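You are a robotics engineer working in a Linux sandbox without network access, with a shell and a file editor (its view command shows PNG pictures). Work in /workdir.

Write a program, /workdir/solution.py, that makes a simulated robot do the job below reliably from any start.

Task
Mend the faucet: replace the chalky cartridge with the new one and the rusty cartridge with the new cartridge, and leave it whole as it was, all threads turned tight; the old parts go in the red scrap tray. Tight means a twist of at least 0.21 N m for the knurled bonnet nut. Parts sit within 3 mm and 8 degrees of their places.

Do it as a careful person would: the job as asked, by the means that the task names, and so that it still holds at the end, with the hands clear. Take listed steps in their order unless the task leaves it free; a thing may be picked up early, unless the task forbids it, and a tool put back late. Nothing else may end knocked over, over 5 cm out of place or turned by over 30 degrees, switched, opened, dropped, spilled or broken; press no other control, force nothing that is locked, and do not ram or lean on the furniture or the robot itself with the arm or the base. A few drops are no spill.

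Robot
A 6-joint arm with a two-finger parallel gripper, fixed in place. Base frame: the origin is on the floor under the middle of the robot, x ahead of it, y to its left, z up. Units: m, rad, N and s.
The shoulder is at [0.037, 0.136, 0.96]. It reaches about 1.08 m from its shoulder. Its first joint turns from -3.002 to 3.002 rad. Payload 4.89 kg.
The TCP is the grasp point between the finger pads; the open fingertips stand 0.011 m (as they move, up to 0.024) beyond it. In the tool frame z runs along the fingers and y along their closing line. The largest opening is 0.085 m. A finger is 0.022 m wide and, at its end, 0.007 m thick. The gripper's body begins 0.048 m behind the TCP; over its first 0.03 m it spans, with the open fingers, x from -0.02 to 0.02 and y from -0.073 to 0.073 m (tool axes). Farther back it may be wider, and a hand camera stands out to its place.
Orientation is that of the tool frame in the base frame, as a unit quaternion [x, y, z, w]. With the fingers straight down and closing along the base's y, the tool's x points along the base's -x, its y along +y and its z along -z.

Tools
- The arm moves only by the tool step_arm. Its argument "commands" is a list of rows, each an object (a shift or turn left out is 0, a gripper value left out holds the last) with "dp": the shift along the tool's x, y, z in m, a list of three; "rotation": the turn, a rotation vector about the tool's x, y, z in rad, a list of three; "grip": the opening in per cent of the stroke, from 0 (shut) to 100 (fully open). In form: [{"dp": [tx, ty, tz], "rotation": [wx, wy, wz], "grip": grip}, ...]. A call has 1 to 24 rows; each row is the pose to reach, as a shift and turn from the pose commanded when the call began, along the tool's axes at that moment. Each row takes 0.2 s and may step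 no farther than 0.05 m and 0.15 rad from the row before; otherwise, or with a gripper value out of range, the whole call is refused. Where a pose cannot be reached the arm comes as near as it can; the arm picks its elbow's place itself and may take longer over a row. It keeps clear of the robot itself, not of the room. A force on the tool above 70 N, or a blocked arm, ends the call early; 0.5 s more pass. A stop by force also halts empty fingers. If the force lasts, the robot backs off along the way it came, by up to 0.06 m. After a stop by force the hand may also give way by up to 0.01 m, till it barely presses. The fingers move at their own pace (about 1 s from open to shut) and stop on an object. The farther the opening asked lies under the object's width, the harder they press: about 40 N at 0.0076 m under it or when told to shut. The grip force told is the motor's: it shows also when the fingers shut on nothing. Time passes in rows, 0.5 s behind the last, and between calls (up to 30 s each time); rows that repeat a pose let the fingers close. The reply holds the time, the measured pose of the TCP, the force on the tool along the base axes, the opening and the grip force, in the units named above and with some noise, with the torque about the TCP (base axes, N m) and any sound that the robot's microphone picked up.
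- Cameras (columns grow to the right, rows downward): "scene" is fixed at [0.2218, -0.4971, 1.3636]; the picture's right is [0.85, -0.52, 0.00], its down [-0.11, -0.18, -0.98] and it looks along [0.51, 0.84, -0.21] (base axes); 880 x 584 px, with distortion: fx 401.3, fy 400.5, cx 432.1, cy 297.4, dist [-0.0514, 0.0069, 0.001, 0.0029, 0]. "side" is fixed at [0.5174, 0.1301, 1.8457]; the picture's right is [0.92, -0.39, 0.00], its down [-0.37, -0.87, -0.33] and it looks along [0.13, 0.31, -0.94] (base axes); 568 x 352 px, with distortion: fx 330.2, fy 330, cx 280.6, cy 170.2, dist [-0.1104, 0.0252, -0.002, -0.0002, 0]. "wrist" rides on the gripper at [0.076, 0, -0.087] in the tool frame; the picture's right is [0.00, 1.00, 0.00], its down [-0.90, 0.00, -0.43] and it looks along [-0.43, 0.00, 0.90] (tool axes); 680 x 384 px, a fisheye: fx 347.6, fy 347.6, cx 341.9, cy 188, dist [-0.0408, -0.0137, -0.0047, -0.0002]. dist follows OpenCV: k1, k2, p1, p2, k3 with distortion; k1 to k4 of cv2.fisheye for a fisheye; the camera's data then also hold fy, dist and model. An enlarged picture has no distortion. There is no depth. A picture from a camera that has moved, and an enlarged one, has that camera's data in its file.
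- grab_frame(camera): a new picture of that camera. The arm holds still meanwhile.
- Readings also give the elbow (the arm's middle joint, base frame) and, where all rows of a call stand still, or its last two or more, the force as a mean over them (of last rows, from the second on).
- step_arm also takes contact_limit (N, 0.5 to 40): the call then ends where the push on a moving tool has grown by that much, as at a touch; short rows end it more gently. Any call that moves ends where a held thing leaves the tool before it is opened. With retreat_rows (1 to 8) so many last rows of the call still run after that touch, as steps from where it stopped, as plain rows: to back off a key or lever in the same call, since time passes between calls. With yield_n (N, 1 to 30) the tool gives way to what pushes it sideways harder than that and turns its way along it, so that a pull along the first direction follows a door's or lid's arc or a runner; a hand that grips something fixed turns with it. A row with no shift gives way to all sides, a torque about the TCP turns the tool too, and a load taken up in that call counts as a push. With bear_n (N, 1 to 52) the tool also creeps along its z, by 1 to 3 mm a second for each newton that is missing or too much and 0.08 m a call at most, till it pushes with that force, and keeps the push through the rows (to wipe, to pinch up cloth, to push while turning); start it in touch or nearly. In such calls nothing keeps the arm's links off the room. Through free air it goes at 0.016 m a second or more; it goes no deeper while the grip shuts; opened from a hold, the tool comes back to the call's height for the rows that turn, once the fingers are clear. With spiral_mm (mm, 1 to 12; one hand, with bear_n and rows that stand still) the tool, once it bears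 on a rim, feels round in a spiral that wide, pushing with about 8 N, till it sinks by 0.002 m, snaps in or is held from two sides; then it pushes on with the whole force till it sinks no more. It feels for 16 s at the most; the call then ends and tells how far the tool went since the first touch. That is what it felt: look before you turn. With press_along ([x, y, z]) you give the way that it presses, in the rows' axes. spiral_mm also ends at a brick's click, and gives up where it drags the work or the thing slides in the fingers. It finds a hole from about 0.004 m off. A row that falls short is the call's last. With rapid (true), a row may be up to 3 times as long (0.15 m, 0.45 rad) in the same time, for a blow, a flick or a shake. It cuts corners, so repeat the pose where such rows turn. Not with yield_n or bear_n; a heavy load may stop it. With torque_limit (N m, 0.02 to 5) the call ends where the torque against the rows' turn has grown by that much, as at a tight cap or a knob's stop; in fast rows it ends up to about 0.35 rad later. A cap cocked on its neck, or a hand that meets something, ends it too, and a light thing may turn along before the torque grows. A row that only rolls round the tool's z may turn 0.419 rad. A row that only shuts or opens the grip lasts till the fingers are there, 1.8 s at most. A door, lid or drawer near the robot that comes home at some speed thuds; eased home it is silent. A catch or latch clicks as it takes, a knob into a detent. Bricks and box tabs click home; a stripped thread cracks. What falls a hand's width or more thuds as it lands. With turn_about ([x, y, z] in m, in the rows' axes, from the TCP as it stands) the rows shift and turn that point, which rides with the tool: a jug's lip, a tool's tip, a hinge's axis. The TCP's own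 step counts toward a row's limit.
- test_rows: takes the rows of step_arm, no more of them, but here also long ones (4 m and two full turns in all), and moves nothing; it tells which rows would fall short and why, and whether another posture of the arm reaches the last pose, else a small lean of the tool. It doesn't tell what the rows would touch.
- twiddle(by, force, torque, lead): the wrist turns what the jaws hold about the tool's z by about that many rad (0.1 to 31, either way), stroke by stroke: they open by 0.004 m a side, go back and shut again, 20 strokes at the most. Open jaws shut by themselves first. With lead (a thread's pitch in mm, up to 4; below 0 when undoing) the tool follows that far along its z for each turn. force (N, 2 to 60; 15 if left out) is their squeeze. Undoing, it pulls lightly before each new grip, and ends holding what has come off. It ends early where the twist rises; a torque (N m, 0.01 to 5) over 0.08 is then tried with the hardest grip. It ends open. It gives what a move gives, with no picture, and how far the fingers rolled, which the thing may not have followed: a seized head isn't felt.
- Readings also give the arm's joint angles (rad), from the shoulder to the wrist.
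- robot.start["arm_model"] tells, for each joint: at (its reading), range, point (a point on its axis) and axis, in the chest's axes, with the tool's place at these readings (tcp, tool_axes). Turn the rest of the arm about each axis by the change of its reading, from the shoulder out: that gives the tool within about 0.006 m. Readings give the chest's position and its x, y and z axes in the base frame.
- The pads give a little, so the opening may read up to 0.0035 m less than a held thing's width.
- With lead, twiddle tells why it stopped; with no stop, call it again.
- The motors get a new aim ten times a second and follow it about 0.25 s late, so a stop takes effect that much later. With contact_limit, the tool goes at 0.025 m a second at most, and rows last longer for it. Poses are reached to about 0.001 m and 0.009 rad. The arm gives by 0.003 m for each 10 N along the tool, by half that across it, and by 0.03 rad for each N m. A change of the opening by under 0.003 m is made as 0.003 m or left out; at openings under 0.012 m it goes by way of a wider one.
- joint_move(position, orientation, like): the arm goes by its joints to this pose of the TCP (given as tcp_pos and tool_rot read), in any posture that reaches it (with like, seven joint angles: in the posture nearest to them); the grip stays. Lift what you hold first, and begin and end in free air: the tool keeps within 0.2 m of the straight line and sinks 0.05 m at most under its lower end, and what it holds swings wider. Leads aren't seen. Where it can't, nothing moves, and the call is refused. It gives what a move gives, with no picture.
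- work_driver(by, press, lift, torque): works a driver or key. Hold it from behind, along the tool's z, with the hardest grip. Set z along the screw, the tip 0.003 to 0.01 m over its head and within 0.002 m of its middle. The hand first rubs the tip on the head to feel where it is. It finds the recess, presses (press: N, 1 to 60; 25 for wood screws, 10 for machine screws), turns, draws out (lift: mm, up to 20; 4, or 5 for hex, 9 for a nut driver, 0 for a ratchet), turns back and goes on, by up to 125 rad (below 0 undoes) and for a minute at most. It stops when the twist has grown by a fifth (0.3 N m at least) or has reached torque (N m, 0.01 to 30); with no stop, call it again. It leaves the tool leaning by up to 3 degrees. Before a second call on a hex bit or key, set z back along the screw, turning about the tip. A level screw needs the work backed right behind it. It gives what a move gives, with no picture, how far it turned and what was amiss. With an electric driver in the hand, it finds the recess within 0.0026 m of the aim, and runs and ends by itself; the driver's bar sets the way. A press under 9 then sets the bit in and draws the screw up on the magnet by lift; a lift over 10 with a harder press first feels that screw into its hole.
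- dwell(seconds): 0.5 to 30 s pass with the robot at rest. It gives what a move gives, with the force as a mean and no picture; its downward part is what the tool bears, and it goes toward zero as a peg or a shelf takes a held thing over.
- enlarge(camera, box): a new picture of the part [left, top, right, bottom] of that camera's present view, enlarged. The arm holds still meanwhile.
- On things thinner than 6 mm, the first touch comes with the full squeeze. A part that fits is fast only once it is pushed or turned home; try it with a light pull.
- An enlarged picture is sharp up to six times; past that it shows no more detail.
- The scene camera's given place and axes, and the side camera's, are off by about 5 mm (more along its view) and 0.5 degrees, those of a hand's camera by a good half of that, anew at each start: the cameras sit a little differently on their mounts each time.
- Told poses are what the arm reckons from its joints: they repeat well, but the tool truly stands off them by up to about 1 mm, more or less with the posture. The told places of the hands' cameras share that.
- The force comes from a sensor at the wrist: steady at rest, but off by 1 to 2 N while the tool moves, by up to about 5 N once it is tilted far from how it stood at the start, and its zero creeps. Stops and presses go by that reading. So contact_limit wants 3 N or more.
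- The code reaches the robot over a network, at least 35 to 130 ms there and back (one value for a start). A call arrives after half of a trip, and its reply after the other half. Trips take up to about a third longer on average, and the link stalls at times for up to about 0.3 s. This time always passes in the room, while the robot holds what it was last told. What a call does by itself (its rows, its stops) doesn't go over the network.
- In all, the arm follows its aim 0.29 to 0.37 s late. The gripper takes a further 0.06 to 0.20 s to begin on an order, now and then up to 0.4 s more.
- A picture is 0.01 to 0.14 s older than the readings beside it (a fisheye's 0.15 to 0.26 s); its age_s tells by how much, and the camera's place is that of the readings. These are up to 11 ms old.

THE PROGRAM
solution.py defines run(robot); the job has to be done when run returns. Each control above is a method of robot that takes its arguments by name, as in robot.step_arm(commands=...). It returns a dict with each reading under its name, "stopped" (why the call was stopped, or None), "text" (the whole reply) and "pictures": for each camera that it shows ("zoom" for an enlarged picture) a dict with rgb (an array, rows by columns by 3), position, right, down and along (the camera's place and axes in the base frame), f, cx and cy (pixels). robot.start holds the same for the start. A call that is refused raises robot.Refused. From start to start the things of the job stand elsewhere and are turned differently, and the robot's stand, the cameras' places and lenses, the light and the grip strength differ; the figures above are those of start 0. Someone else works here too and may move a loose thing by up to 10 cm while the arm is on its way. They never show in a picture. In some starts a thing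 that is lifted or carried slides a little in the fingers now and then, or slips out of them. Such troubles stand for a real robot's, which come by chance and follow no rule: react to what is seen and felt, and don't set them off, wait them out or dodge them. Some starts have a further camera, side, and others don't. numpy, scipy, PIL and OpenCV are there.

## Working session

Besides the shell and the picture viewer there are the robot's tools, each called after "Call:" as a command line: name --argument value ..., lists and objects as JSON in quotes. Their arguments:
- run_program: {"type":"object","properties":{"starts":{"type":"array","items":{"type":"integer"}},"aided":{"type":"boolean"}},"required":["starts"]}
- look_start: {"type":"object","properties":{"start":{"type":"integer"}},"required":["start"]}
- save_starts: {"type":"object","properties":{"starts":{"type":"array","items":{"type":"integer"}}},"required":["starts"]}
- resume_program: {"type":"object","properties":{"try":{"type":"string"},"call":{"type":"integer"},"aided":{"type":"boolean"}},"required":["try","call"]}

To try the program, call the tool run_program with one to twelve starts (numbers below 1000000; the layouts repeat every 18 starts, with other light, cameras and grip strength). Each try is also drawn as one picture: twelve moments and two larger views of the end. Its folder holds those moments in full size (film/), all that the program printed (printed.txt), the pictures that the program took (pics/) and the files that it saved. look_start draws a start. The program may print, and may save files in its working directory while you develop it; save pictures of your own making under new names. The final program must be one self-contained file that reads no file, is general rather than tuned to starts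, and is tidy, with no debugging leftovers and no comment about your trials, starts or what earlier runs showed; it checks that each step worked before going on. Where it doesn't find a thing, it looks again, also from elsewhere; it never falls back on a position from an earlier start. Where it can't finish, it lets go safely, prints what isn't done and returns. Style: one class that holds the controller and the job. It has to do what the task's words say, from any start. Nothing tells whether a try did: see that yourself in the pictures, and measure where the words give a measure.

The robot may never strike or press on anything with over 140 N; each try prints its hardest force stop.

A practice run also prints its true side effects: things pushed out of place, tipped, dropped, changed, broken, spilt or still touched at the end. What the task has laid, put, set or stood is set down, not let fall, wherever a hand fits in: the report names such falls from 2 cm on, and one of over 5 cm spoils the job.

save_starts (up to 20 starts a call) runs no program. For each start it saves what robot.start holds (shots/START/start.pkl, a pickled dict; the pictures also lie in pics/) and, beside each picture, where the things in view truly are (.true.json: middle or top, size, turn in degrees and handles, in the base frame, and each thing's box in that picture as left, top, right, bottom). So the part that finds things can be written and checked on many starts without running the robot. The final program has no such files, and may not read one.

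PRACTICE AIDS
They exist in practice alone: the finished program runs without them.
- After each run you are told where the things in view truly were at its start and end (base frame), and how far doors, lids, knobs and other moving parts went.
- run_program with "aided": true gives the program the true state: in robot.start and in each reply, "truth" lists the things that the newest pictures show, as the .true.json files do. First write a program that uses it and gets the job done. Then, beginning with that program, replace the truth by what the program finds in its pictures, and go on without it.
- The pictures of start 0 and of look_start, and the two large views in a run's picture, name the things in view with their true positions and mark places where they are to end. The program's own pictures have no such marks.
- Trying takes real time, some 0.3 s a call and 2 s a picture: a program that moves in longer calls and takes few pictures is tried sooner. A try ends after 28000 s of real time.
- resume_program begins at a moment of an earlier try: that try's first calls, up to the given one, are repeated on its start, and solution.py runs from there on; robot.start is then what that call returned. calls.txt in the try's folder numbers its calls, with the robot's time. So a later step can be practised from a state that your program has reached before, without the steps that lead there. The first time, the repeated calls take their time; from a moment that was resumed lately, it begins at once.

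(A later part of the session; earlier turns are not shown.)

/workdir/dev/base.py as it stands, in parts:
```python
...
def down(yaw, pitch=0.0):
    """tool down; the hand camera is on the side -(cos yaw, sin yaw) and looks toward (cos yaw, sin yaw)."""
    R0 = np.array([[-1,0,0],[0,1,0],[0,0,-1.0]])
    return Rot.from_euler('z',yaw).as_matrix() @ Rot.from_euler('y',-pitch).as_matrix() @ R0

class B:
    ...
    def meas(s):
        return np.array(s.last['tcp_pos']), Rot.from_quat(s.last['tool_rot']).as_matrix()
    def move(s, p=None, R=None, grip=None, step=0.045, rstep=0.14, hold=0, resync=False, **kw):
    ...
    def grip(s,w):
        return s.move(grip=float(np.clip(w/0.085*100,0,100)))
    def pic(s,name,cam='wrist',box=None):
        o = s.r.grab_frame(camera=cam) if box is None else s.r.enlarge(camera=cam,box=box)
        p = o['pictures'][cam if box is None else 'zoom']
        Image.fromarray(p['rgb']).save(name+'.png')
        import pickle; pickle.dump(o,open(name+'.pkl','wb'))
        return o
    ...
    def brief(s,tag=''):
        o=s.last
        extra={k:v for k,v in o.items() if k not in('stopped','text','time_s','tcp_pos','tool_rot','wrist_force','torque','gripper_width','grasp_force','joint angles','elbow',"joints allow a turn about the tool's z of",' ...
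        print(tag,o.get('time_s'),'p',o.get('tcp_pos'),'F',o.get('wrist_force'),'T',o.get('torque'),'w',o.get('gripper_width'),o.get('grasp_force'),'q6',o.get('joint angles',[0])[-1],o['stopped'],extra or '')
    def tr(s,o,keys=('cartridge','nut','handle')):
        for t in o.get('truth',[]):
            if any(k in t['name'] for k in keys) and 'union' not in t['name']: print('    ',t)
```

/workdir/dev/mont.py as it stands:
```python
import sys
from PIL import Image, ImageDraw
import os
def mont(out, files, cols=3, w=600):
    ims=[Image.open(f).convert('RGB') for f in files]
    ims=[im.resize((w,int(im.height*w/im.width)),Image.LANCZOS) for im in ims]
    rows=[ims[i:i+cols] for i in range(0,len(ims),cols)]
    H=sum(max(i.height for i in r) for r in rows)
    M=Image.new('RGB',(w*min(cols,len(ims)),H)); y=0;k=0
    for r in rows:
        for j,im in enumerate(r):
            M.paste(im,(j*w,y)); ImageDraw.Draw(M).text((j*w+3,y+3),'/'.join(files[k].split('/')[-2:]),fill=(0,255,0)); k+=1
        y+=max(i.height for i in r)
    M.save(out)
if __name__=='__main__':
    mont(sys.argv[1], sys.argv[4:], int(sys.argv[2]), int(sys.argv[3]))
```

Call:
resume_program --try "005_start1" --call 83 --aided true

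```text
start 1: the program ran to its end; ended at 291 s after 27 calls; force stops 1, the hardest at 70 N; side effects: none; picture: runs/007_start1/film.png
truly, at the start (base frame, m): demonstration faucet middle [0.645, 0.348, 0.849], turned -47.0 degrees; new cartridge middle [0.394, 0.665, 0.772], turned 48.0 degrees; new cartridge middle [0.449, 0.571, 0.804], turned -147.0 degrees; hot handle middle [0.575, 0.422, 0.86], turned -47.0 degrees; cold handle middle [0.715, 0.274, 0.86], turned -47.0 degrees; scrap top [0.865, 0.172, 0.764], turned -52.0 degrees; plywood cartridge holder middle [0.492, 0.585, 0.772], turned -41.0 degrees
truly, at the end (base frame, m): demonstration faucet middle [0.645, 0.348, 0.849], turned -47.0 degrees; new cartridge middle [0.394, 0.665, 0.772], turned 48.0 degrees; new cartridge middle [0.449, 0.571, 0.804], turned -147.0 degrees; knurled bonnet nut middle [0.538, 0.388, 0.828], turned -41.0 degrees; hot handle middle [0.671, 0.51, 0.795], turned -47.0 degrees; knurled bonnet nut middle [0.715, 0.274, 0.853], turned -47.0 degrees; cold handle middle [0.81, 0.363, 0.795], turned -47.0 degrees; chalky cartridge middle [0.575, 0.423, 0.856], turned -47.0 degrees; rusty cartridge middle [0.716, 0.274, 0.856], turned -47.0 degrees; scrap top [0.865, 0.172, 0.764], turned -52.0 degrees; plywood cartridge holder middle [0.492, 0.585, 0.772], turned -41.0 degrees; outlet tailpiece middle [0.752, 0.579, 0.791], turned -159.0 degrees; outlet union nut middle [0.746, 0.596, 0.791], turned 21.0 degrees; clear check valve middle [0.724, 0.653, 0.791], turned 21.0 degrees; inlet union nut middle [0.702, 0.71, 0.791], turned -159.0 degrees; inlet tailpiece middle [0.695, 0.727, 0.791], turned 21.0 degrees
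78, 0.8495] F [0.4, 0.4, -0.7] T [-0.08, 0.08, 0.01] w 0.0329 40.8 q6 -0.291 None 
down 280.1 p [0.5388, 0.3877, 0.8486] F [0.1, 0.6, -0.6] T [-0.09, 0.03, 0.0] w 0.0329 40.7 q6 -0.291 None 
down 281.1 p [0.5387, 0.388, 0.8476] F [0.3, 0.7, -0.6] T [-0.11, 0.05, 0.01] w 0.0329 41.0 q6 -0.291 None 
down 282.0 p [0.5387, 0.388, 0.8476] F [0.2, 0.5, -0.6] T [-0.08, 0.04, 0.01] w 0.0329 41.1 q6 -0.291 None 
down 283.0 p [0.5389, 0.3879, 0.8456] F [0.1, 0.4, -0.8] T [-0.07, 0.04, 0.0] w 0.0329 41.0 q6 -0.291 None 
down 284.0 p [0.5389, 0.3878, 0.8445] F [0.6, 0.7, -0.9] T [-0.12, 0.09, 0.0] w 0.0329 41.4 q6 -0.291 None 
down 285.0 p [0.539, 0.3878, 0.8445] F [0.1, 0.8, -0.7] T [-0.11, 0.03, 0.0] w 0.0329 40.7 q6 -0.291 None 
down 286.0 p [0.5389, 0.3878, 0.8431] F [0.3, 0.9, -0.6] T [-0.14, 0.06, -0.01] w 0.0329 40.9 q6 -0.291 None 
down 286.9 p [0.5387, 0.3877, 0.8432] F [-0.5, 0.0, 1.1] T [-0.05, 0.01, -0.01] w 0.0329 40.5 q6 -0.291 None 
down 287.8 p [0.5382, 0.3874, 0.8453] F [0.2, 0.3, 0.6] T [-0.04, 0.02, -0.01] w 0.0329 41.5 q6 -0.291 stopped in row 1: the force on the tool passed its limit at 70 N (the readings are from after the stop); the commanded pose is now the measured one {'stops so far': '1, the hardest at 70 N', 'stopped in row 1': 'the force on the tool passed its limit at 70 N (the readings are from after the stop); the commanded pose is now the measured one'}
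     {'name': 'knurled bonnet nut', 'centre': [0.538, 0.388, 0.837], 'size': [0.033, 0.033, 0.017], 'yaw': -42.0, 'tilt': 1, 'foot_top_z': [0.828, 0.846]}
     {'name': 'knurled bonnet nut', 'centre': [0.715, 0.274, 0.853], 'size': [0.033, 0.033, 0.017], 'yaw': -47.0, 'tilt': 0, 'foot_top_z': [0.845, 0.862]}
open 290.0 p [0.5383, 0.3875, 0.8432] F [0.1, 0.6, -0.1] T [-0.08, 0.04, 0.0] w 0.0477 0.0 q6 -0.291 None {'mean force': [0.16, 0.55, -0.18], 'stops so far': '1, the hardest at 70 N'}
up 291.1 p [0.5394, 0.388, 0.918] F [0.3, 1.1, -1.1] T [-0.16, 0.07, -0.01] w 0.0477 0.1 q6 -0.291 None {'stops so far': '1, the hardest at 70 N'}
     {'name': 'knurled bonnet nut', 'centre': [0.538, 0.388, 0.828], 'size': [0.033, 0.033, 0.017], 'yaw': -41.0, 'tilt': 0, 'foot_top_z': [0.82, 0.837]}
     {'name': 'knurled bonnet nut', 'centre': [0.715, 0.274, 0.853], 'size': [0.033, 0.033, 0.017], 'yaw': -47.0, 'tilt': 0, 'foot_top_z': [0.845, 0.862]}
     {'name': 'chalky cartridge', 'centre': [0.575, 0.423, 0.856], 'size': [0.023, 0.023, 0.064], 'yaw': -47.0, 'tilt': 0, 'foot_top_z': [0.824, 0.888]}
```

```bash
cd /workdir/runs/007_start1; cat printed.txt | grep -v "0.274" | cut -c1-330; sed -n 83,95p ../006_start1/calls.txt
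```

```text
 269.0 p [0.539, 0.388, 0.8601] F [-0.2, 0.4, -0.4] T [-0.06, -0.02, 0.0] w 0.0329 41.4 q6 -0.291 None 
     {'name': 'knurled bonnet nut', 'centre': [0.539, 0.388, 0.854], 'size': [0.033, 0.033, 0.017], 'yaw': -42.0, 'tilt': 1, 'foot_top_z': [0.845, 0.862]}
down 270.3 p [0.5385, 0.3877, 0.859] F [0.1, 0.7, -0.7] T [-0.11, 0.04, 0.0] w 0.0329 40.9 q6 -0.291 None 
down 271.2 p [0.5388, 0.3881, 0.8578] F [0.1, 0.9, -0.3] T [-0.12, 0.03, -0.01] w 0.0329 40.9 q6 -0.291 None 
down 272.2 p [0.5389, 0.3878, 0.8568] F [-0.1, 0.8, -0.1] T [-0.12, 0.01, -0.01] w 0.0329 40.9 q6 -0.291 None 
down 273.2 p [0.5388, 0.3879, 0.8555] F [0.3, 0.4, -0.5] T [-0.05, 0.06, 0.0] w 0.0329 40.1 q6 -0.291 None 
down 274.2 p [0.5388, 0.3878, 0.8544] F [-0.3, 0.3, -0.5] T [-0.06, -0.02, 0.0] w 0.0329 40.5 q6 -0.291 None 
down 275.2 p [0.5388, 0.3878, 0.8543] F [-0.3, 0.6, -0.6] T [-0.09, -0.03, 0.01] w 0.0329 40.5 q6 -0.291 None 
down 276.1 p [0.5388, 0.388, 0.8531] F [-0.2, 0.0, -0.7] T [0.0, 0.0, 0.0] w 0.0329 41.4 q6 -0.291 None 
down 277.1 p [0.539, 0.3879, 0.8519] F [0.2, 0.2, -0.6] T [-0.04, 0.04, 0.01] w 0.0329 40.7 q6 -0.291 None 
down 278.1 p [0.5389, 0.3878, 0.8509] F [0.2, 0.4, -0.6] T [-0.05, 0.04, 0.01] w 0.0329 41.1 q6 -0.291 None 
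down 279.1 p [0.5388, 0.3878, 0.8495] F [0.4, 0.4, -0.7] T [-0.08, 0.08, 0.01] w 0.0329 40.8 q6 -0.291 None 
down 280.1 p [0.5388, 0.3877, 0.8486] F [0.1, 0.6, -0.6] T [-0.09, 0.03, 0.0] w 0.0329 40.7 q6 -0.291 None 
down 281.1 p [0.5387, 0.388, 0.8476] F [0.3, 0.7, -0.6] T [-0.11, 0.05, 0.01] w 0.0329 41.0 q6 -0.291 None 
down 282.0 p [0.5387, 0.388, 0.8476] F [0.2, 0.5, -0.6] T [-0.08, 0.04, 0.01] w 0.0329 41.1 q6 -0.291 None 
down 283.0 p [0.5389, 0.3879, 0.8456] F [0.1, 0.4, -0.8] T [-0.07, 0.04, 0.0] w 0.0329 41.0 q6 -0.291 None 
down 284.0 p [0.5389, 0.3878, 0.8445] F [0.6, 0.7, -0.9] T [-0.12, 0.09, 0.0] w 0.0329 41.4 q6 -0.291 None 
down 285.0 p [0.539, 0.3878, 0.8445] F [0.1, 0.8, -0.7] T [-0.11, 0.03, 0.0] w 0.0329 40.7 q6 -0.291 None 
down 286.0 p [0.5389, 0.3878, 0.8431] F [0.3, 0.9, -0.6] T [-0.14, 0.06, -0.01] w 0.0329 40.9 q6 -0.291 None 
down 286.9 p [0.5387, 0.3877, 0.8432] F [-0.5, 0.0, 1.1] T [-0.05, 0.01, -0.01] w 0.0329 40.5 q6 -0.291 None 
down 287.8 p [0.5382, 0.3874, 0.8453] F [0.2, 0.3, 0.6] T [-0.04, 0.02, -0.01] w 0.0329 41.5 q6 -0.291 stopped in row 1: the force on the tool passed its limit at 70 N (the readings are from after the stop); the commanded pose is now the measured one {'stops so far': '1, the hardest at 70 N', 'stopped in row 1': 'the force on th
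     {'name': 'knurled bonnet nut', 'centre': [0.538, 0.388, 0.837], 'size': [0.033, 0.033, 0.017], 'yaw': -42.0, 'tilt': 1, 'foot_top_z': [0.828, 0.846]}
open 290.0 p [0.5383, 0.3875, 0.8432] F [0.1, 0.6, -0.1] T [-0.08, 0.04, 0.0] w 0.0477 0.0 q6 -0.291 None {'mean force': [0.16, 0.55, -0.18], 'stops so far': '1, the hardest at 70 N'}
up 291.1 p [0.5394, 0.388, 0.918] F [0.3, 1.1, -1.1] T [-0.16, 0.07, -0.01] w 0.0477 0.1 q6 -0.291 None {'stops so far': '1, the hardest at 70 N'}
     {'name': 'knurled bonnet nut', 'centre': [0.538, 0.388, 0.828], 'size': [0.033, 0.033, 0.017], 'yaw': -41.0, 'tilt': 0, 'foot_top_z': [0.82, 0.837]}
     {'name': 'chalky cartridge', 'centre': [0.575, 0.423, 0.856], 'size': [0.023, 0.023, 0.064], 'yaw': -47.0, 'tilt': 0, 'foot_top_z': [0.824, 0.888]}
83 262.2 s step_arm
84 266.6 s step_arm
85 266.8 s enlarge
86 268.2 s step_arm
87 269.4 s step_arm
88 270.9 s step_arm
89 271.7 s step_arm
90 272.8 s step_arm
91 273.0 s grab_frame
92 274.3 s step_arm
93 275.3 s step_arm
94 275.4 s enlarge
95 276.9 s step_arm
```

```bash
cd /workdir; tail -2 runs/007_start1/calls.txt; sed -i 's/,o\[.stopped.\],extra or ..)/,(o["stopped"] or "")[:60],{k[:14]:(v if not isinstance(v,str) else v[:150]) for k,v in extra.items() if not k.startswith("stop")} or "")/' dev/base.py; cat dev/base.py > solution.py; cat >> solution.py <<'EOF'

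def run(robot):
    b=B(robot)
    yaw=np.radians(43)
    u=np.array([np.cos(yaw),np.sin(yaw),0]); v=np.array([np.sin(yaw),-np.cos(yaw),0])
    H=np.array([0.5753,0.4223,0])
    Z=lambda z: np.array([0,0,z])
    b.move(H+Z(0.92),down(yaw)); b.move(H+Z(0.90))
    b.move(H+Z(0.884),grip=35,step=0.01)
    b.grip(0.0); b.brief('grip')
    for i in range(1,16):
        b.move(H+Z(0.884+0.002*i)); b.brief('pull')
    b.move(H+Z(0.95)); b.brief('up')
    o=b.pic('oldheld'); b.tr(o,('chalky',))
    b.pic('oldheldz','wrist',[260,170,420,330])
    T=np.array([0.865,0.172,0])
    b.move(H+Z(1.03)); b.move(T+Z(1.03)); b.move(T+Z(0.84))
    b.move(T+Z(0.817),contact_limit=4,step=0.001); b.brief('old down')
    b.grip(0.03); b.move(T+Z(0.90))
    o=b.pic('tray'); b.tr(o,('chalky',))
    b.move(T+Z(1.03)); b.move(H+Z(1.03),grip=100); b.move(H+Z(0.89))
    b.pic('bore'); b.pic('borez','wrist',[280,140,400,260])
    b.move(H+Z(0.89)+0.06*u)
    b.pic('bore2'); b.pic('bore2z','wrist',[280,0,400,120])
    b.move(H+Z(0.96))
    N=np.array([0.449,0.571,0])
    b.move(N+Z(0.96),grip=40); b.move(N+Z(0.86)); b.move(N+Z(0.832),step=0.01)
    b.grip(0); b.brief('grip new')
    b.move(N+Z(0.95)); b.pic('newheld'); o=b.pic('newheldz','wrist',[260,170,420,330]); b.tr(o,('new',))
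    b.move(H+Z(0.95)); b.move(H+Z(0.92))
    b.pic('above'); o=b.pic('abovez','wrist',[260,130,420,290]); b.tr(o,('new',))
    for i in range(1,24):
        b.move(H+Z(0.92-0.002*i)); b.brief('push')
        if b.last['wrist_force'][2]>25 or b.last['stopped']: break
    o=b.pic('in','wrist',[260,170,420,330]); b.tr(o,('new',))
EOF
```

```text
109 291.1 s step_arm
110 291.3 s grab_frame
```

Call:
resume_program --try "007_start1" --call 110 --aided true

```text
start 1: the program ran to its end; ended at 370 s after 73 calls; force stops 1, the hardest at 70 N; side effects: fc new cold is still touched; picture: runs/008_start1/film.png
truly, at the start (base frame, m): demonstration faucet middle [0.645, 0.348, 0.849], turned -47.0 degrees; new cartridge middle [0.394, 0.665, 0.772], turned 48.0 degrees; new cartridge middle [0.449, 0.571, 0.804], turned -147.0 degrees; hot handle middle [0.575, 0.422, 0.86], turned -47.0 degrees; cold handle middle [0.715, 0.274, 0.86], turned -47.0 degrees; scrap top [0.865, 0.172, 0.764], turned -52.0 degrees; plywood cartridge holder middle [0.492, 0.585, 0.772], turned -41.0 degrees
truly, at the end (base frame, m): demonstration faucet middle [0.645, 0.348, 0.849], turned -47.0 degrees; new cartridge middle [0.394, 0.665, 0.772], turned 48.0 degrees; new cartridge middle [0.575, 0.422, 0.856], turned -147.0 degrees; knurled bonnet nut middle [0.538, 0.388, 0.828], turned -41.0 degrees; hot handle middle [0.671, 0.51, 0.795], turned -47.0 degrees; knurled bonnet nut middle [0.715, 0.274, 0.853], turned -47.0 degrees; cold handle middle [0.81, 0.363, 0.795], turned -47.0 degrees; chalky cartridge middle [0.865, 0.172, 0.796], turned -47.0 degrees; rusty cartridge middle [0.716, 0.274, 0.856], turned -47.0 degrees; scrap top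 [0.865, 0.172, 0.764], turned -52.0 degrees; plywood cartridge holder middle [0.492, 0.585, 0.772], turned -41.0 degrees; outlet tailpiece middle [0.752, 0.579, 0.791], turned -159.0 degrees; outlet union nut middle [0.746, 0.596, 0.791], turned 21.0 degrees; clear check valve middle [0.724, 0.653, 0.791], turned 21.0 degrees; inlet union nut middle [0.702, 0.71, 0.791], turned -159.0 degrees; inlet tailpiece middle [0.695, 0.727, 0.791], turned 21.0 degrees
0.0137 41.1 q6 -0.269  
push 350.3 p [0.5748, 0.4216, 0.9134] F [-0.1, 0.4, 0.3] T [-0.08, -0.01, 0.01] w 0.0137 41.3 q6 -0.269  
push 351.3 p [0.5746, 0.4219, 0.9116] F [0.1, 0.7, 0.2] T [-0.1, 0.03, 0.0] w 0.0137 41.0 q6 -0.269  
push 352.3 p [0.575, 0.4218, 0.91] F [0.7, 1.1, 0.8] T [-0.03, 0.01, 0.01] w 0.0137 41.1 q6 -0.269  
push 353.3 p [0.5752, 0.4224, 0.908] F [0.8, 1.7, 0.9] T [0.03, -0.04, 0.0] w 0.0137 40.3 q6 -0.269  
push 354.3 p [0.5753, 0.4226, 0.906] F [0.6, 0.9, 0.2] T [-0.03, 0.02, 0.0] w 0.0137 40.7 q6 -0.269  
push 355.2 p [0.5749, 0.4224, 0.9042] F [2.2, 2.6, 0.8] T [0.01, -0.08, 0.0] w 0.0137 40.5 q6 -0.269  
push 356.2 p [0.575, 0.4225, 0.9015] F [0.9, 1.2, -0.2] T [-0.09, 0.0, 0.01] w 0.0137 40.0 q6 -0.269  
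push 357.2 p [0.5748, 0.4225, 0.8991] F [0.6, 0.9, 0.3] T [-0.11, 0.05, 0.01] w 0.0137 41.1 q6 -0.269  
push 358.2 p [0.5749, 0.4225, 0.8981] F [0.3, 1.1, 0.4] T [-0.15, 0.03, 0.01] w 0.0137 40.8 q6 -0.269  
push 359.2 p [0.5749, 0.4225, 0.896] F [0.3, 0.8, -0.2] T [-0.1, 0.03, 0.01] w 0.0137 40.3 q6 -0.269  
push 360.2 p [0.5749, 0.4225, 0.894] F [-0.4, 0.8, -0.2] T [-0.11, -0.05, 0.0] w 0.0137 41.0 q6 -0.269  
push 361.1 p [0.575, 0.4227, 0.8916] F [0.2, 0.6, 0.2] T [-0.08, 0.03, 0.01] w 0.0137 41.4 q6 -0.269  
push 362.1 p [0.5751, 0.4228, 0.8897] F [0.1, 0.8, 0.1] T [-0.11, 0.04, 0.0] w 0.0137 40.6 q6 -0.269  
push 363.1 p [0.5749, 0.4228, 0.8875] F [0.5, 0.9, 0.0] T [-0.12, 0.07, 0.0] w 0.0137 40.7 q6 -0.269  
push 364.1 p [0.5751, 0.4226, 0.8854] F [0.8, 1.0, 0.1] T [-0.12, 0.09, 0.01] w 0.0137 40.9 q6 -0.269  
push 365.1 p [0.575, 0.4228, 0.8838] F [0.6, 0.6, 1.0] T [-0.12, 0.08, 0.01] w 0.0137 40.8 q6 -0.269  
push 366.1 p [0.5749, 0.4227, 0.8838] F [2.2, 2.0, 4.1] T [-0.11, 0.08, 0.01] w 0.0137 41.3 q6 -0.269  
push 367.0 p [0.5751, 0.4227, 0.8838] F [-0.4, 0.1, 8.8] T [-0.14, 0.19, 0.03] w 0.0137 41.1 q6 -0.271  
push 368.0 p [0.5751, 0.4227, 0.8837] F [1.1, 1.0, 12.2] T [-0.11, 0.23, 0.02] w 0.0137 40.7 q6 -0.269  
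push 369.0 p [0.5751, 0.4226, 0.8836] F [-0.4, 0.5, 17.1] T [-0.17, 0.2, 0.0] w 0.0137 40.9 q6 -0.269  
push 370.0 p [0.5751, 0.4226, 0.8836] F [-1.3, 0.0, 21.3] T [-0.21, 0.25, 0.01] w 0.0137 41.1 q6 -0.269  
     {'name': 'new cartridge', 'centre': [0.394, 0.665, 0.772], 'size': [0.023, 0.023, 0.064], 'yaw': 48.0, 'tilt': 85, 'foot_top_z': [0.755, 0.788]}
     {'name': 'new cartridge', 'centre': [0.575, 0.422, 0.856], 'size': [0.023, 0.023, 0.064], 'yaw': -147.0, 'tilt': 0, 'foot_top_z': [0.824, 0.888]}
```

```bash
cd /workdir/runs/008_start1; cat printed.txt | grep -v "0.665" | cut -c1-230;  python3 ../../dev/mont.py ../../pics/m.png 3 560 oldheldz.png borez.png bore2z.png newheldz.png abovez.png in.png
```

```text
grip 296.4 p [0.5751, 0.4225, 0.8838] F [0.0, 0.7, 0.0] T [-0.1, 0.01, 0.0] w 0.0141 40.9 q6 -0.269  {'mean force': [0.04, 0.61, 0.01]}
pull 297.4 p [0.575, 0.4224, 0.8855] F [-0.3, 0.6, -0.4] T [-0.09, -0.03, 0.01] w 0.0141 41.2 q6 -0.269  
pull 298.4 p [0.5749, 0.4225, 0.8875] F [-0.1, 0.2, -0.8] T [-0.05, 0.0, -0.01] w 0.0141 40.8 q6 -0.269  
pull 299.4 p [0.575, 0.4226, 0.8898] F [-0.1, 0.4, -1.2] T [-0.07, -0.01, -0.01] w 0.0141 40.9 q6 -0.269  
pull 300.3 p [0.575, 0.4225, 0.8916] F [-0.1, 0.0, -1.1] T [0.0, 0.01, -0.01] w 0.0141 40.5 q6 -0.269  
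pull 301.3 p [0.5749, 0.4225, 0.8936] F [0.0, 0.6, -1.0] T [-0.09, 0.01, -0.01] w 0.0141 40.4 q6 -0.269  
pull 302.3 p [0.5749, 0.4225, 0.8962] F [0.3, 0.2, -1.0] T [-0.02, 0.06, -0.01] w 0.0141 40.6 q6 -0.269  
pull 303.3 p [0.575, 0.4226, 0.8982] F [0.3, 0.2, -1.0] T [-0.03, 0.05, -0.01] w 0.0141 41.0 q6 -0.269  
pull 304.3 p [0.5751, 0.4224, 0.9003] F [-0.1, 0.4, -0.8] T [-0.06, 0.0, 0.0] w 0.0141 40.4 q6 -0.269  
pull 305.2 p [0.5752, 0.4224, 0.9022] F [0.2, 0.3, -0.7] T [-0.06, 0.04, -0.01] w 0.0141 40.9 q6 -0.269  
pull 306.2 p [0.5751, 0.4226, 0.904] F [0.2, 0.2, -1.0] T [-0.04, 0.04, -0.02] w 0.0141 41.0 q6 -0.269  
pull 307.2 p [0.575, 0.4225, 0.9061] F [0.3, 0.4, -1.0] T [-0.06, 0.06, -0.01] w 0.0141 40.8 q6 -0.269  
pull 308.2 p [0.5751, 0.4225, 0.9082] F [-0.2, 0.4, -1.0] T [-0.05, -0.01, 0.0] w 0.0141 40.8 q6 -0.269  
pull 309.2 p [0.575, 0.4226, 0.91] F [0.1, 0.0, -0.6] T [-0.01, 0.03, -0.01] w 0.0141 40.5 q6 -0.269  
pull 310.1 p [0.5749, 0.4225, 0.912] F [0.1, 0.5, -1.0] T [-0.08, 0.03, 0.0] w 0.0141 40.8 q6 -0.269  
pull 311.1 p [0.5749, 0.4226, 0.9138] F [0.0, 0.5, -0.7] T [-0.06, 0.01, -0.01] w 0.0141 41.0 q6 -0.269  
up 312.1 p [0.5749, 0.4227, 0.9501] F [0.5, 0.9, -0.8] T [-0.15, 0.09, -0.01] w 0.0141 40.1 q6 -0.269  
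     {'name': 'chalky cartridge', 'centre': [0.575, 0.423, 0.923], 'size': [0.023, 0.023, 0.064], 'yaw': -47.0, 'tilt': 0, 'foot_top_z': [0.891, 0.955]}
old down 323.3 p [0.8654, 0.1722, 0.8234] F [0.6, 1.1, 0.6] T [-0.15, 0.07, 0.0] w 0.0141 41.4 q6 -0.705 stopped in row 22: the force on the tool changed by as much  
     {'name': 'chalky cartridge', 'centre': [0.865, 0.172, 0.796], 'size': [0.023, 0.023, 0.064], 'yaw': -47.0, 'tilt': 0, 'foot_top_z': [0.764, 0.828]}
grip new 341.9 p [0.4487, 0.571, 0.8317] F [0.3, 0.6, 0.5] T [-0.06, 0.08, 0.0] w 0.0137 40.7 q6 0.024  {'mean force': [0.55, 0.59, 0.5]}
     {'name': 'new cartridge', 'centre': [0.448, 0.571, 0.922], 'size': [0.023, 0.023, 0.064], 'yaw': -147.0, 'tilt': 1, 'foot_top_z': [0.89, 0.955]}
     {'name': 'new cartridge', 'centre': [0.574, 0.421, 0.892], 'size': [0.023, 0.023, 0.064], 'yaw': -147.0, 'tilt': 1, 'foot_top_z': [0.86, 0.925]}
push 348.4 p [0.5747, 0.4217, 0.9176] F [0.4, 0.8, 0.1] T [-0.1, 0.06, 0.02] w 0.0137 40.9 q6 -0.269  
push 349.4 p [0.5746, 0.4216, 0.9156] F [0.1, 0.6, 0.2] T [-0.09, 0.03, 0.01] w 0.0137 41.1 q6 -0.269  
push 350.3 p [0.5748, 0.4216, 0.9134] F [-0.1, 0.4, 0.3] T [-0.08, -0.01, 0.01] w 0.0137 41.3 q6 -0.269  
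push 351.3 p [0.5746, 0.4219, 0.9116] F [0.1, 0.7, 0.2] T [-0.1, 0.03, 0.0] w 0.0137 41.0 q6 -0.269  
push 352.3 p [0.575, 0.4218, 0.91] F [0.7, 1.1, 0.8] T [-0.03, 0.01, 0.01] w 0.0137 41.1 q6 -0.269  
push 353.3 p [0.5752, 0.4224, 0.908] F [0.8, 1.7, 0.9] T [0.03, -0.04, 0.0] w 0.0137 40.3 q6 -0.269  
push 354.3 p [0.5753, 0.4226, 0.906] F [0.6, 0.9, 0.2] T [-0.03, 0.02, 0.0] w 0.0137 40.7 q6 -0.269  
push 355.2 p [0.5749, 0.4224, 0.9042] F [2.2, 2.6, 0.8] T [0.01, -0.08, 0.0] w 0.0137 40.5 q6 -0.269  
push 356.2 p [0.575, 0.4225, 0.9015] F [0.9, 1.2, -0.2] T [-0.09, 0.0, 0.01] w 0.0137 40.0 q6 -0.269  
push 357.2 p [0.5748, 0.4225, 0.8991] F [0.6, 0.9, 0.3] T [-0.11, 0.05, 0.01] w 0.0137 41.1 q6 -0.269  
push 358.2 p [0.5749, 0.4225, 0.8981] F [0.3, 1.1, 0.4] T [-0.15, 0.03, 0.01] w 0.0137 40.8 q6 -0.269  
push 359.2 p [0.5749, 0.4225, 0.896] F [0.3, 0.8, -0.2] T [-0.1, 0.03, 0.01] w 0.0137 40.3 q6 -0.269  
push 360.2 p [0.5749, 0.4225, 0.894] F [-0.4, 0.8, -0.2] T [-0.11, -0.05, 0.0] w 0.0137 41.0 q6 -0.269  
push 361.1 p [0.575, 0.4227, 0.8916] F [0.2, 0.6, 0.2] T [-0.08, 0.03, 0.01] w 0.0137 41.4 q6 -0.269  
push 362.1 p [0.5751, 0.4228, 0.8897] F [0.1, 0.8, 0.1] T [-0.11, 0.04, 0.0] w 0.0137 40.6 q6 -0.269  
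push 363.1 p [0.5749, 0.4228, 0.8875] F [0.5, 0.9, 0.0] T [-0.12, 0.07, 0.0] w 0.0137 40.7 q6 -0.269  
push 364.1 p [0.5751, 0.4226, 0.8854] F [0.8, 1.0, 0.1] T [-0.12, 0.09, 0.01] w 0.0137 40.9 q6 -0.269  
push 365.1 p [0.575, 0.4228, 0.8838] F [0.6, 0.6, 1.0] T [-0.12, 0.08, 0.01] w 0.0137 40.8 q6 -0.269  
push 366.1 p [0.5749, 0.4227, 0.8838] F [2.2, 2.0, 4.1] T [-0.11, 0.08, 0.01] w 0.0137 41.3 q6 -0.269  
push 367.0 p [0.5751, 0.4227, 0.8838] F [-0.4, 0.1, 8.8] T [-0.14, 0.19, 0.03] w 0.0137 41.1 q6 -0.271  
push 368.0 p [0.5751, 0.4227, 0.8837] F [1.1, 1.0, 12.2] T [-0.11, 0.23, 0.02] w 0.0137 40.7 q6 -0.269  
push 369.0 p [0.5751, 0.4226, 0.8836] F [-0.4, 0.5, 17.1] T [-0.17, 0.2, 0.0] w 0.0137 40.9 q6 -0.269  
push 370.0 p [0.5751, 0.4226, 0.8836] F [-1.3, 0.0, 21.3] T [-0.21, 0.25, 0.01] w 0.0137 41.1 q6 -0.269  
     {'name': 'new cartridge', 'centre': [0.575, 0.422, 0.856], 'size': [0.023, 0.023, 0.064], 'yaw': -147.0, 'tilt': 0, 'foot_top_z': [0.824, 0.888]}
```

View /workdir/pics/m.png

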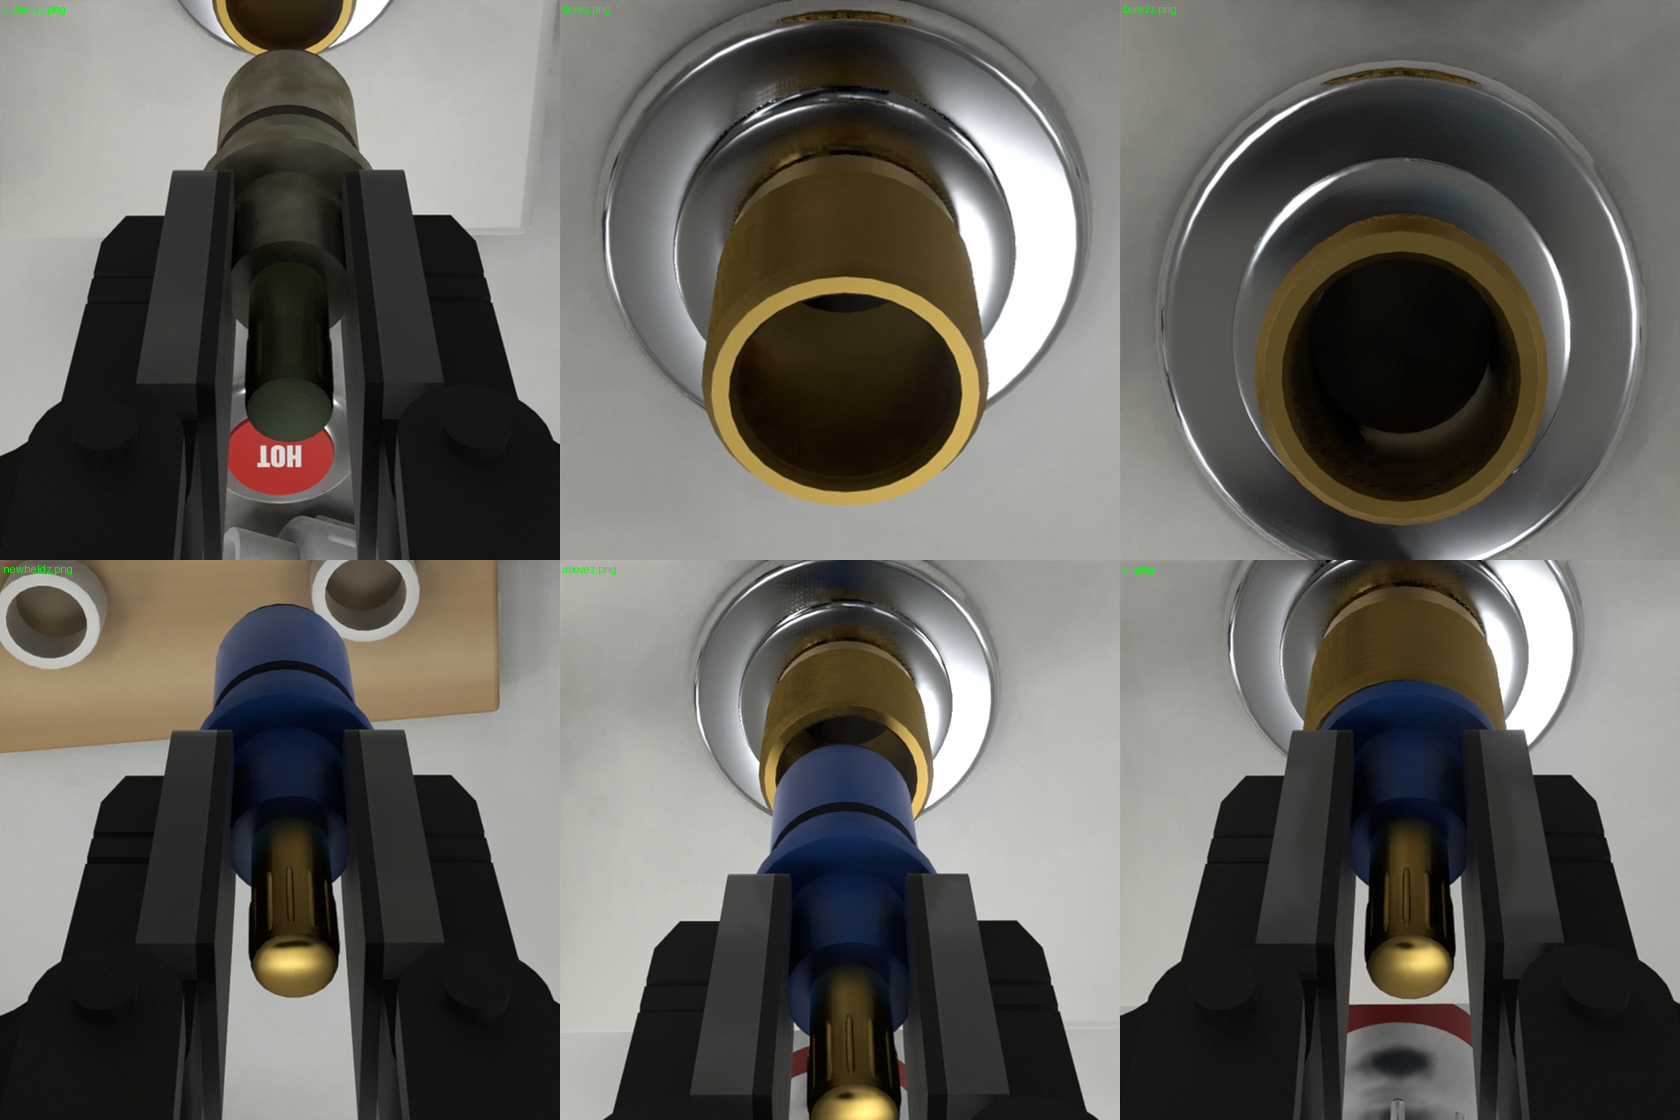

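```bash
cd /workdir; tail -1 runs/008_start1/calls.txt; cat dev/base.py > solution.py; cat >> solution.py <<'EOF'

def run(robot):
    b=B(robot)
    yaw=np.radians(43)
    u=np.array([np.cos(yaw),np.sin(yaw),0]); v=np.array([np.sin(yaw),-np.cos(yaw),0])
    H=np.array([0.5752,0.4225,0])
    Z=lambda z: np.array([0,0,z])
    b.move(H+Z(0.884),down(yaw)); b.grip(0.05); b.move(H+Z(0.93))
    P=np.array([0.5383,0.3877,0])
    b.move(P+Z(0.93)); b.move(P+Z(0.87)); b.move(P+Z(0.847),step=0.005); b.grip(0.0); b.brief('nut')
    b.move(P+Z(0.93)); o=b.pic('nutheld','wrist',[260,170,420,330]); b.tr(o,('bonnet',))
    b.move(H+Z(0.93),down(yaw+1.5)); b.move(H+Z(0.92)); b.move(H+Z(0.888),step=0.003,contact_limit=4); b.brief('over')
    for i in range(1,24):
        b.move(H+Z(0.888-0.001*i)); b.brief('push')
        if b.last['wrist_force'][2]>5 or b.last['stopped']: break
    o=b.pic('on','wrist',[260,170,420,330]); b.tr(o,('bonnet',))
    z=b.p[2]; a=yaw+1.5
    for i in range(1,9):
        a-=0.4; z-=0.4*0.0015/6.283
        b.move(H+Z(z),down(a),rstep=0.41); b.brief('turn')
    o=b.pic('on2','wrist',[260,170,420,330]); b.tr(o,('bonnet',))
    for k in range(6):
        zz=b.meas()[0][2]
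        b.move(H+Z(zz)); b.grip(0.046)
        a+=5.0 if k else 4.2
        for j in range(3): b.move(H+Z(zz),down(a-(2-j)*1.4),rstep=0.41)
        b.grip(0.0); b.brief('regrip')
        z=zz
        done=False
        for i in range(10):
            a-=0.5; z-=0.5*0.0015/6.283
            b.move(H+Z(z),down(a),rstep=0.1,torque_limit=0.15); b.brief('turn')
            if b.last['stopped'] or abs(b.last['torque'][2])>0.15: done=True;break
        o=b.pic('t%d'%k,'wrist',[260,170,420,330]); b.tr(o,('bonnet',))
        if done: break
EOF
```

```text
183 370.1 s enlarge
```

Call:
resume_program --try "008_start1" --call 182 --aided true

```text
start 1: the program ran to its end; ended at 552 s after 123 calls; force stops 1, the hardest at 70 N; side effects: fc nut hot is still touched; picture: runs/009_start1/film.png
truly, at the start (base frame, m): demonstration faucet middle [0.645, 0.348, 0.849], turned -47.0 degrees; new cartridge middle [0.394, 0.665, 0.772], turned 48.0 degrees; new cartridge middle [0.449, 0.571, 0.804], turned -147.0 degrees; hot handle middle [0.575, 0.422, 0.86], turned -47.0 degrees; cold handle middle [0.715, 0.274, 0.86], turned -47.0 degrees; scrap top [0.865, 0.172, 0.764], turned -52.0 degrees; plywood cartridge holder middle [0.492, 0.585, 0.772], turned -41.0 degrees
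truly, at the end (base frame, m): demonstration faucet middle [0.646, 0.349, 0.849], turned -47.0 degrees; new cartridge middle [0.394, 0.665, 0.772], turned 48.0 degrees; new cartridge middle [0.576, 0.423, 0.856], turned -146.0 degrees; knurled bonnet nut middle [0.576, 0.423, 0.853], turned -80.0 degrees; hot handle middle [0.671, 0.51, 0.795], turned -47.0 degrees; knurled bonnet nut middle [0.715, 0.274, 0.853], turned -47.0 degrees; cold handle middle [0.81, 0.363, 0.795], turned -47.0 degrees; chalky cartridge middle [0.865, 0.172, 0.796], turned -47.0 degrees; rusty cartridge middle [0.715, 0.275, 0.856], turned -47.0 degrees; scrap top [0.865, 0.172, 0.764], turned -52.0 degrees; plywood cartridge holder middle [0.492, 0.585, 0.772], turned -41.0 degrees; outlet tailpiece middle [0.752, 0.579, 0.791], turned -159.0 degrees; outlet union nut middle [0.746, 0.596, 0.791], turned 21.0 degrees; clear check valve middle [0.724, 0.653, 0.791], turned 21.0 degrees; inlet union nut middle [0.702, 0.71, 0.791], turned -159.0 degrees; inlet tailpiece middle [0.695, 0.727, 0.791], turned 21.0 degrees
.265  
turn 514.6 p [0.5753, 0.4218, 0.8703] F [-5.5, -2.9, 0.5] T [-0.09, 0.04, 0.04] w 0.0333 41.0 q6 -0.763  
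turn 516.4 p [0.5749, 0.4221, 0.8701] F [-4.9, -1.9, 0.7] T [-0.26, 0.25, 0.03] w 0.0333 40.4 q6 -0.264  
turn 518.2 p [0.5745, 0.4225, 0.8701] F [-5.7, -0.3, 0.7] T [-0.2, 0.25, 0.03] w 0.0333 40.5 q6 0.236  
turn 520.0 p [0.5744, 0.423, 0.87] F [-5.6, -0.1, 1.1] T [-0.24, 0.23, 0.03] w 0.0333 40.8 q6 0.731  
turn 521.8 p [0.5748, 0.4234, 0.8697] F [-4.6, 3.3, -0.1] T [-0.09, 0.01, 0.03] w 0.0333 40.1 q6 1.232  
turn 523.6 p [0.5753, 0.4237, 0.8696] F [-4.5, 3.1, -0.1] T [0.06, 0.13, 0.04] w 0.0333 40.9 q6 1.733  
turn 525.3 p [0.5758, 0.4239, 0.8696] F [-2.3, 5.1, 0.0] T [-0.15, -0.02, 0.04] w 0.0333 40.8 q6 2.232  
     {'name': 'knurled bonnet nut', 'centre': [0.576, 0.423, 0.854], 'size': [0.033, 0.033, 0.017], 'yaw': 157.0, 'tilt': 0, 'foot_top_z': [0.845, 0.862]}
     {'name': 'knurled bonnet nut', 'centre': [0.715, 0.274, 0.853], 'size': [0.033, 0.033, 0.017], 'yaw': -47.0, 'tilt': 0, 'foot_top_z': [0.845, 0.862]}
regrip 535.3 p [0.5762, 0.4228, 0.8701] F [0.1, 1.6, 0.0] T [-0.15, 0.01, -0.01] w 0.0333 41.3 q6 -2.763  {'mean force': [0.19, 1.21, -0.11]}
turn 537.3 p [0.5761, 0.4224, 0.87] F [0.6, 0.6, -0.2] T [-0.24, 0.04, 0.01] w 0.0333 41.0 q6 -2.264  
turn 539.2 p [0.5761, 0.422, 0.87] F [-2.2, -1.2, 0.5] T [-0.13, 0.04, 0.03] w 0.0333 40.4 q6 -1.759  
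turn 541.2 p [0.5757, 0.4218, 0.8699] F [-2.2, -0.5, -0.5] T [-0.25, 0.22, 0.04] w 0.0333 41.3 q6 -1.264  
turn 543.0 p [0.5754, 0.4218, 0.8696] F [-1.9, -0.6, 0.2] T [-0.29, 0.33, 0.03] w 0.0333 41.0 q6 -0.764  
turn 544.7 p [0.575, 0.422, 0.8695] F [-4.8, -3.2, 0.6] T [-0.21, 0.28, 0.03] w 0.0333 40.9 q6 -0.26  
turn 546.5 p [0.5748, 0.4224, 0.8695] F [-6.0, -1.3, 0.3] T [0.02, 0.31, 0.03] w 0.0333 39.9 q6 0.241  
turn 548.3 p [0.5748, 0.4229, 0.8694] F [-3.1, 2.3, 0.4] T [-0.36, 0.25, 0.02] w 0.0333 40.8 q6 0.735  
turn 550.1 p [0.575, 0.4236, 0.8695] F [-4.1, 3.5, 0.0] T [-0.26, 0.26, 0.06] w 0.0333 41.1 q6 1.236  
turn 551.5 p [0.5755, 0.4233, 0.8695] F [-0.9, -1.8, 1.4] T [0.03, -0.13, -0.21] w 0.0333 40.3 q6 1.415 stopped in row 4: the torque grew by the amount asked; the c 
     {'name': 'knurled bonnet nut', 'centre': [0.576, 0.423, 0.853], 'size': [0.033, 0.033, 0.017], 'yaw': -80.0, 'tilt': 0, 'foot_top_z': [0.844, 0.861]}
     {'name': 'knurled bonnet nut', 'centre': [0.715, 0.274, 0.853], 'size': [0.033, 0.033, 0.017], 'yaw': -47.0, 'tilt': 0, 'foot_top_z': [0.845, 0.862]}
```

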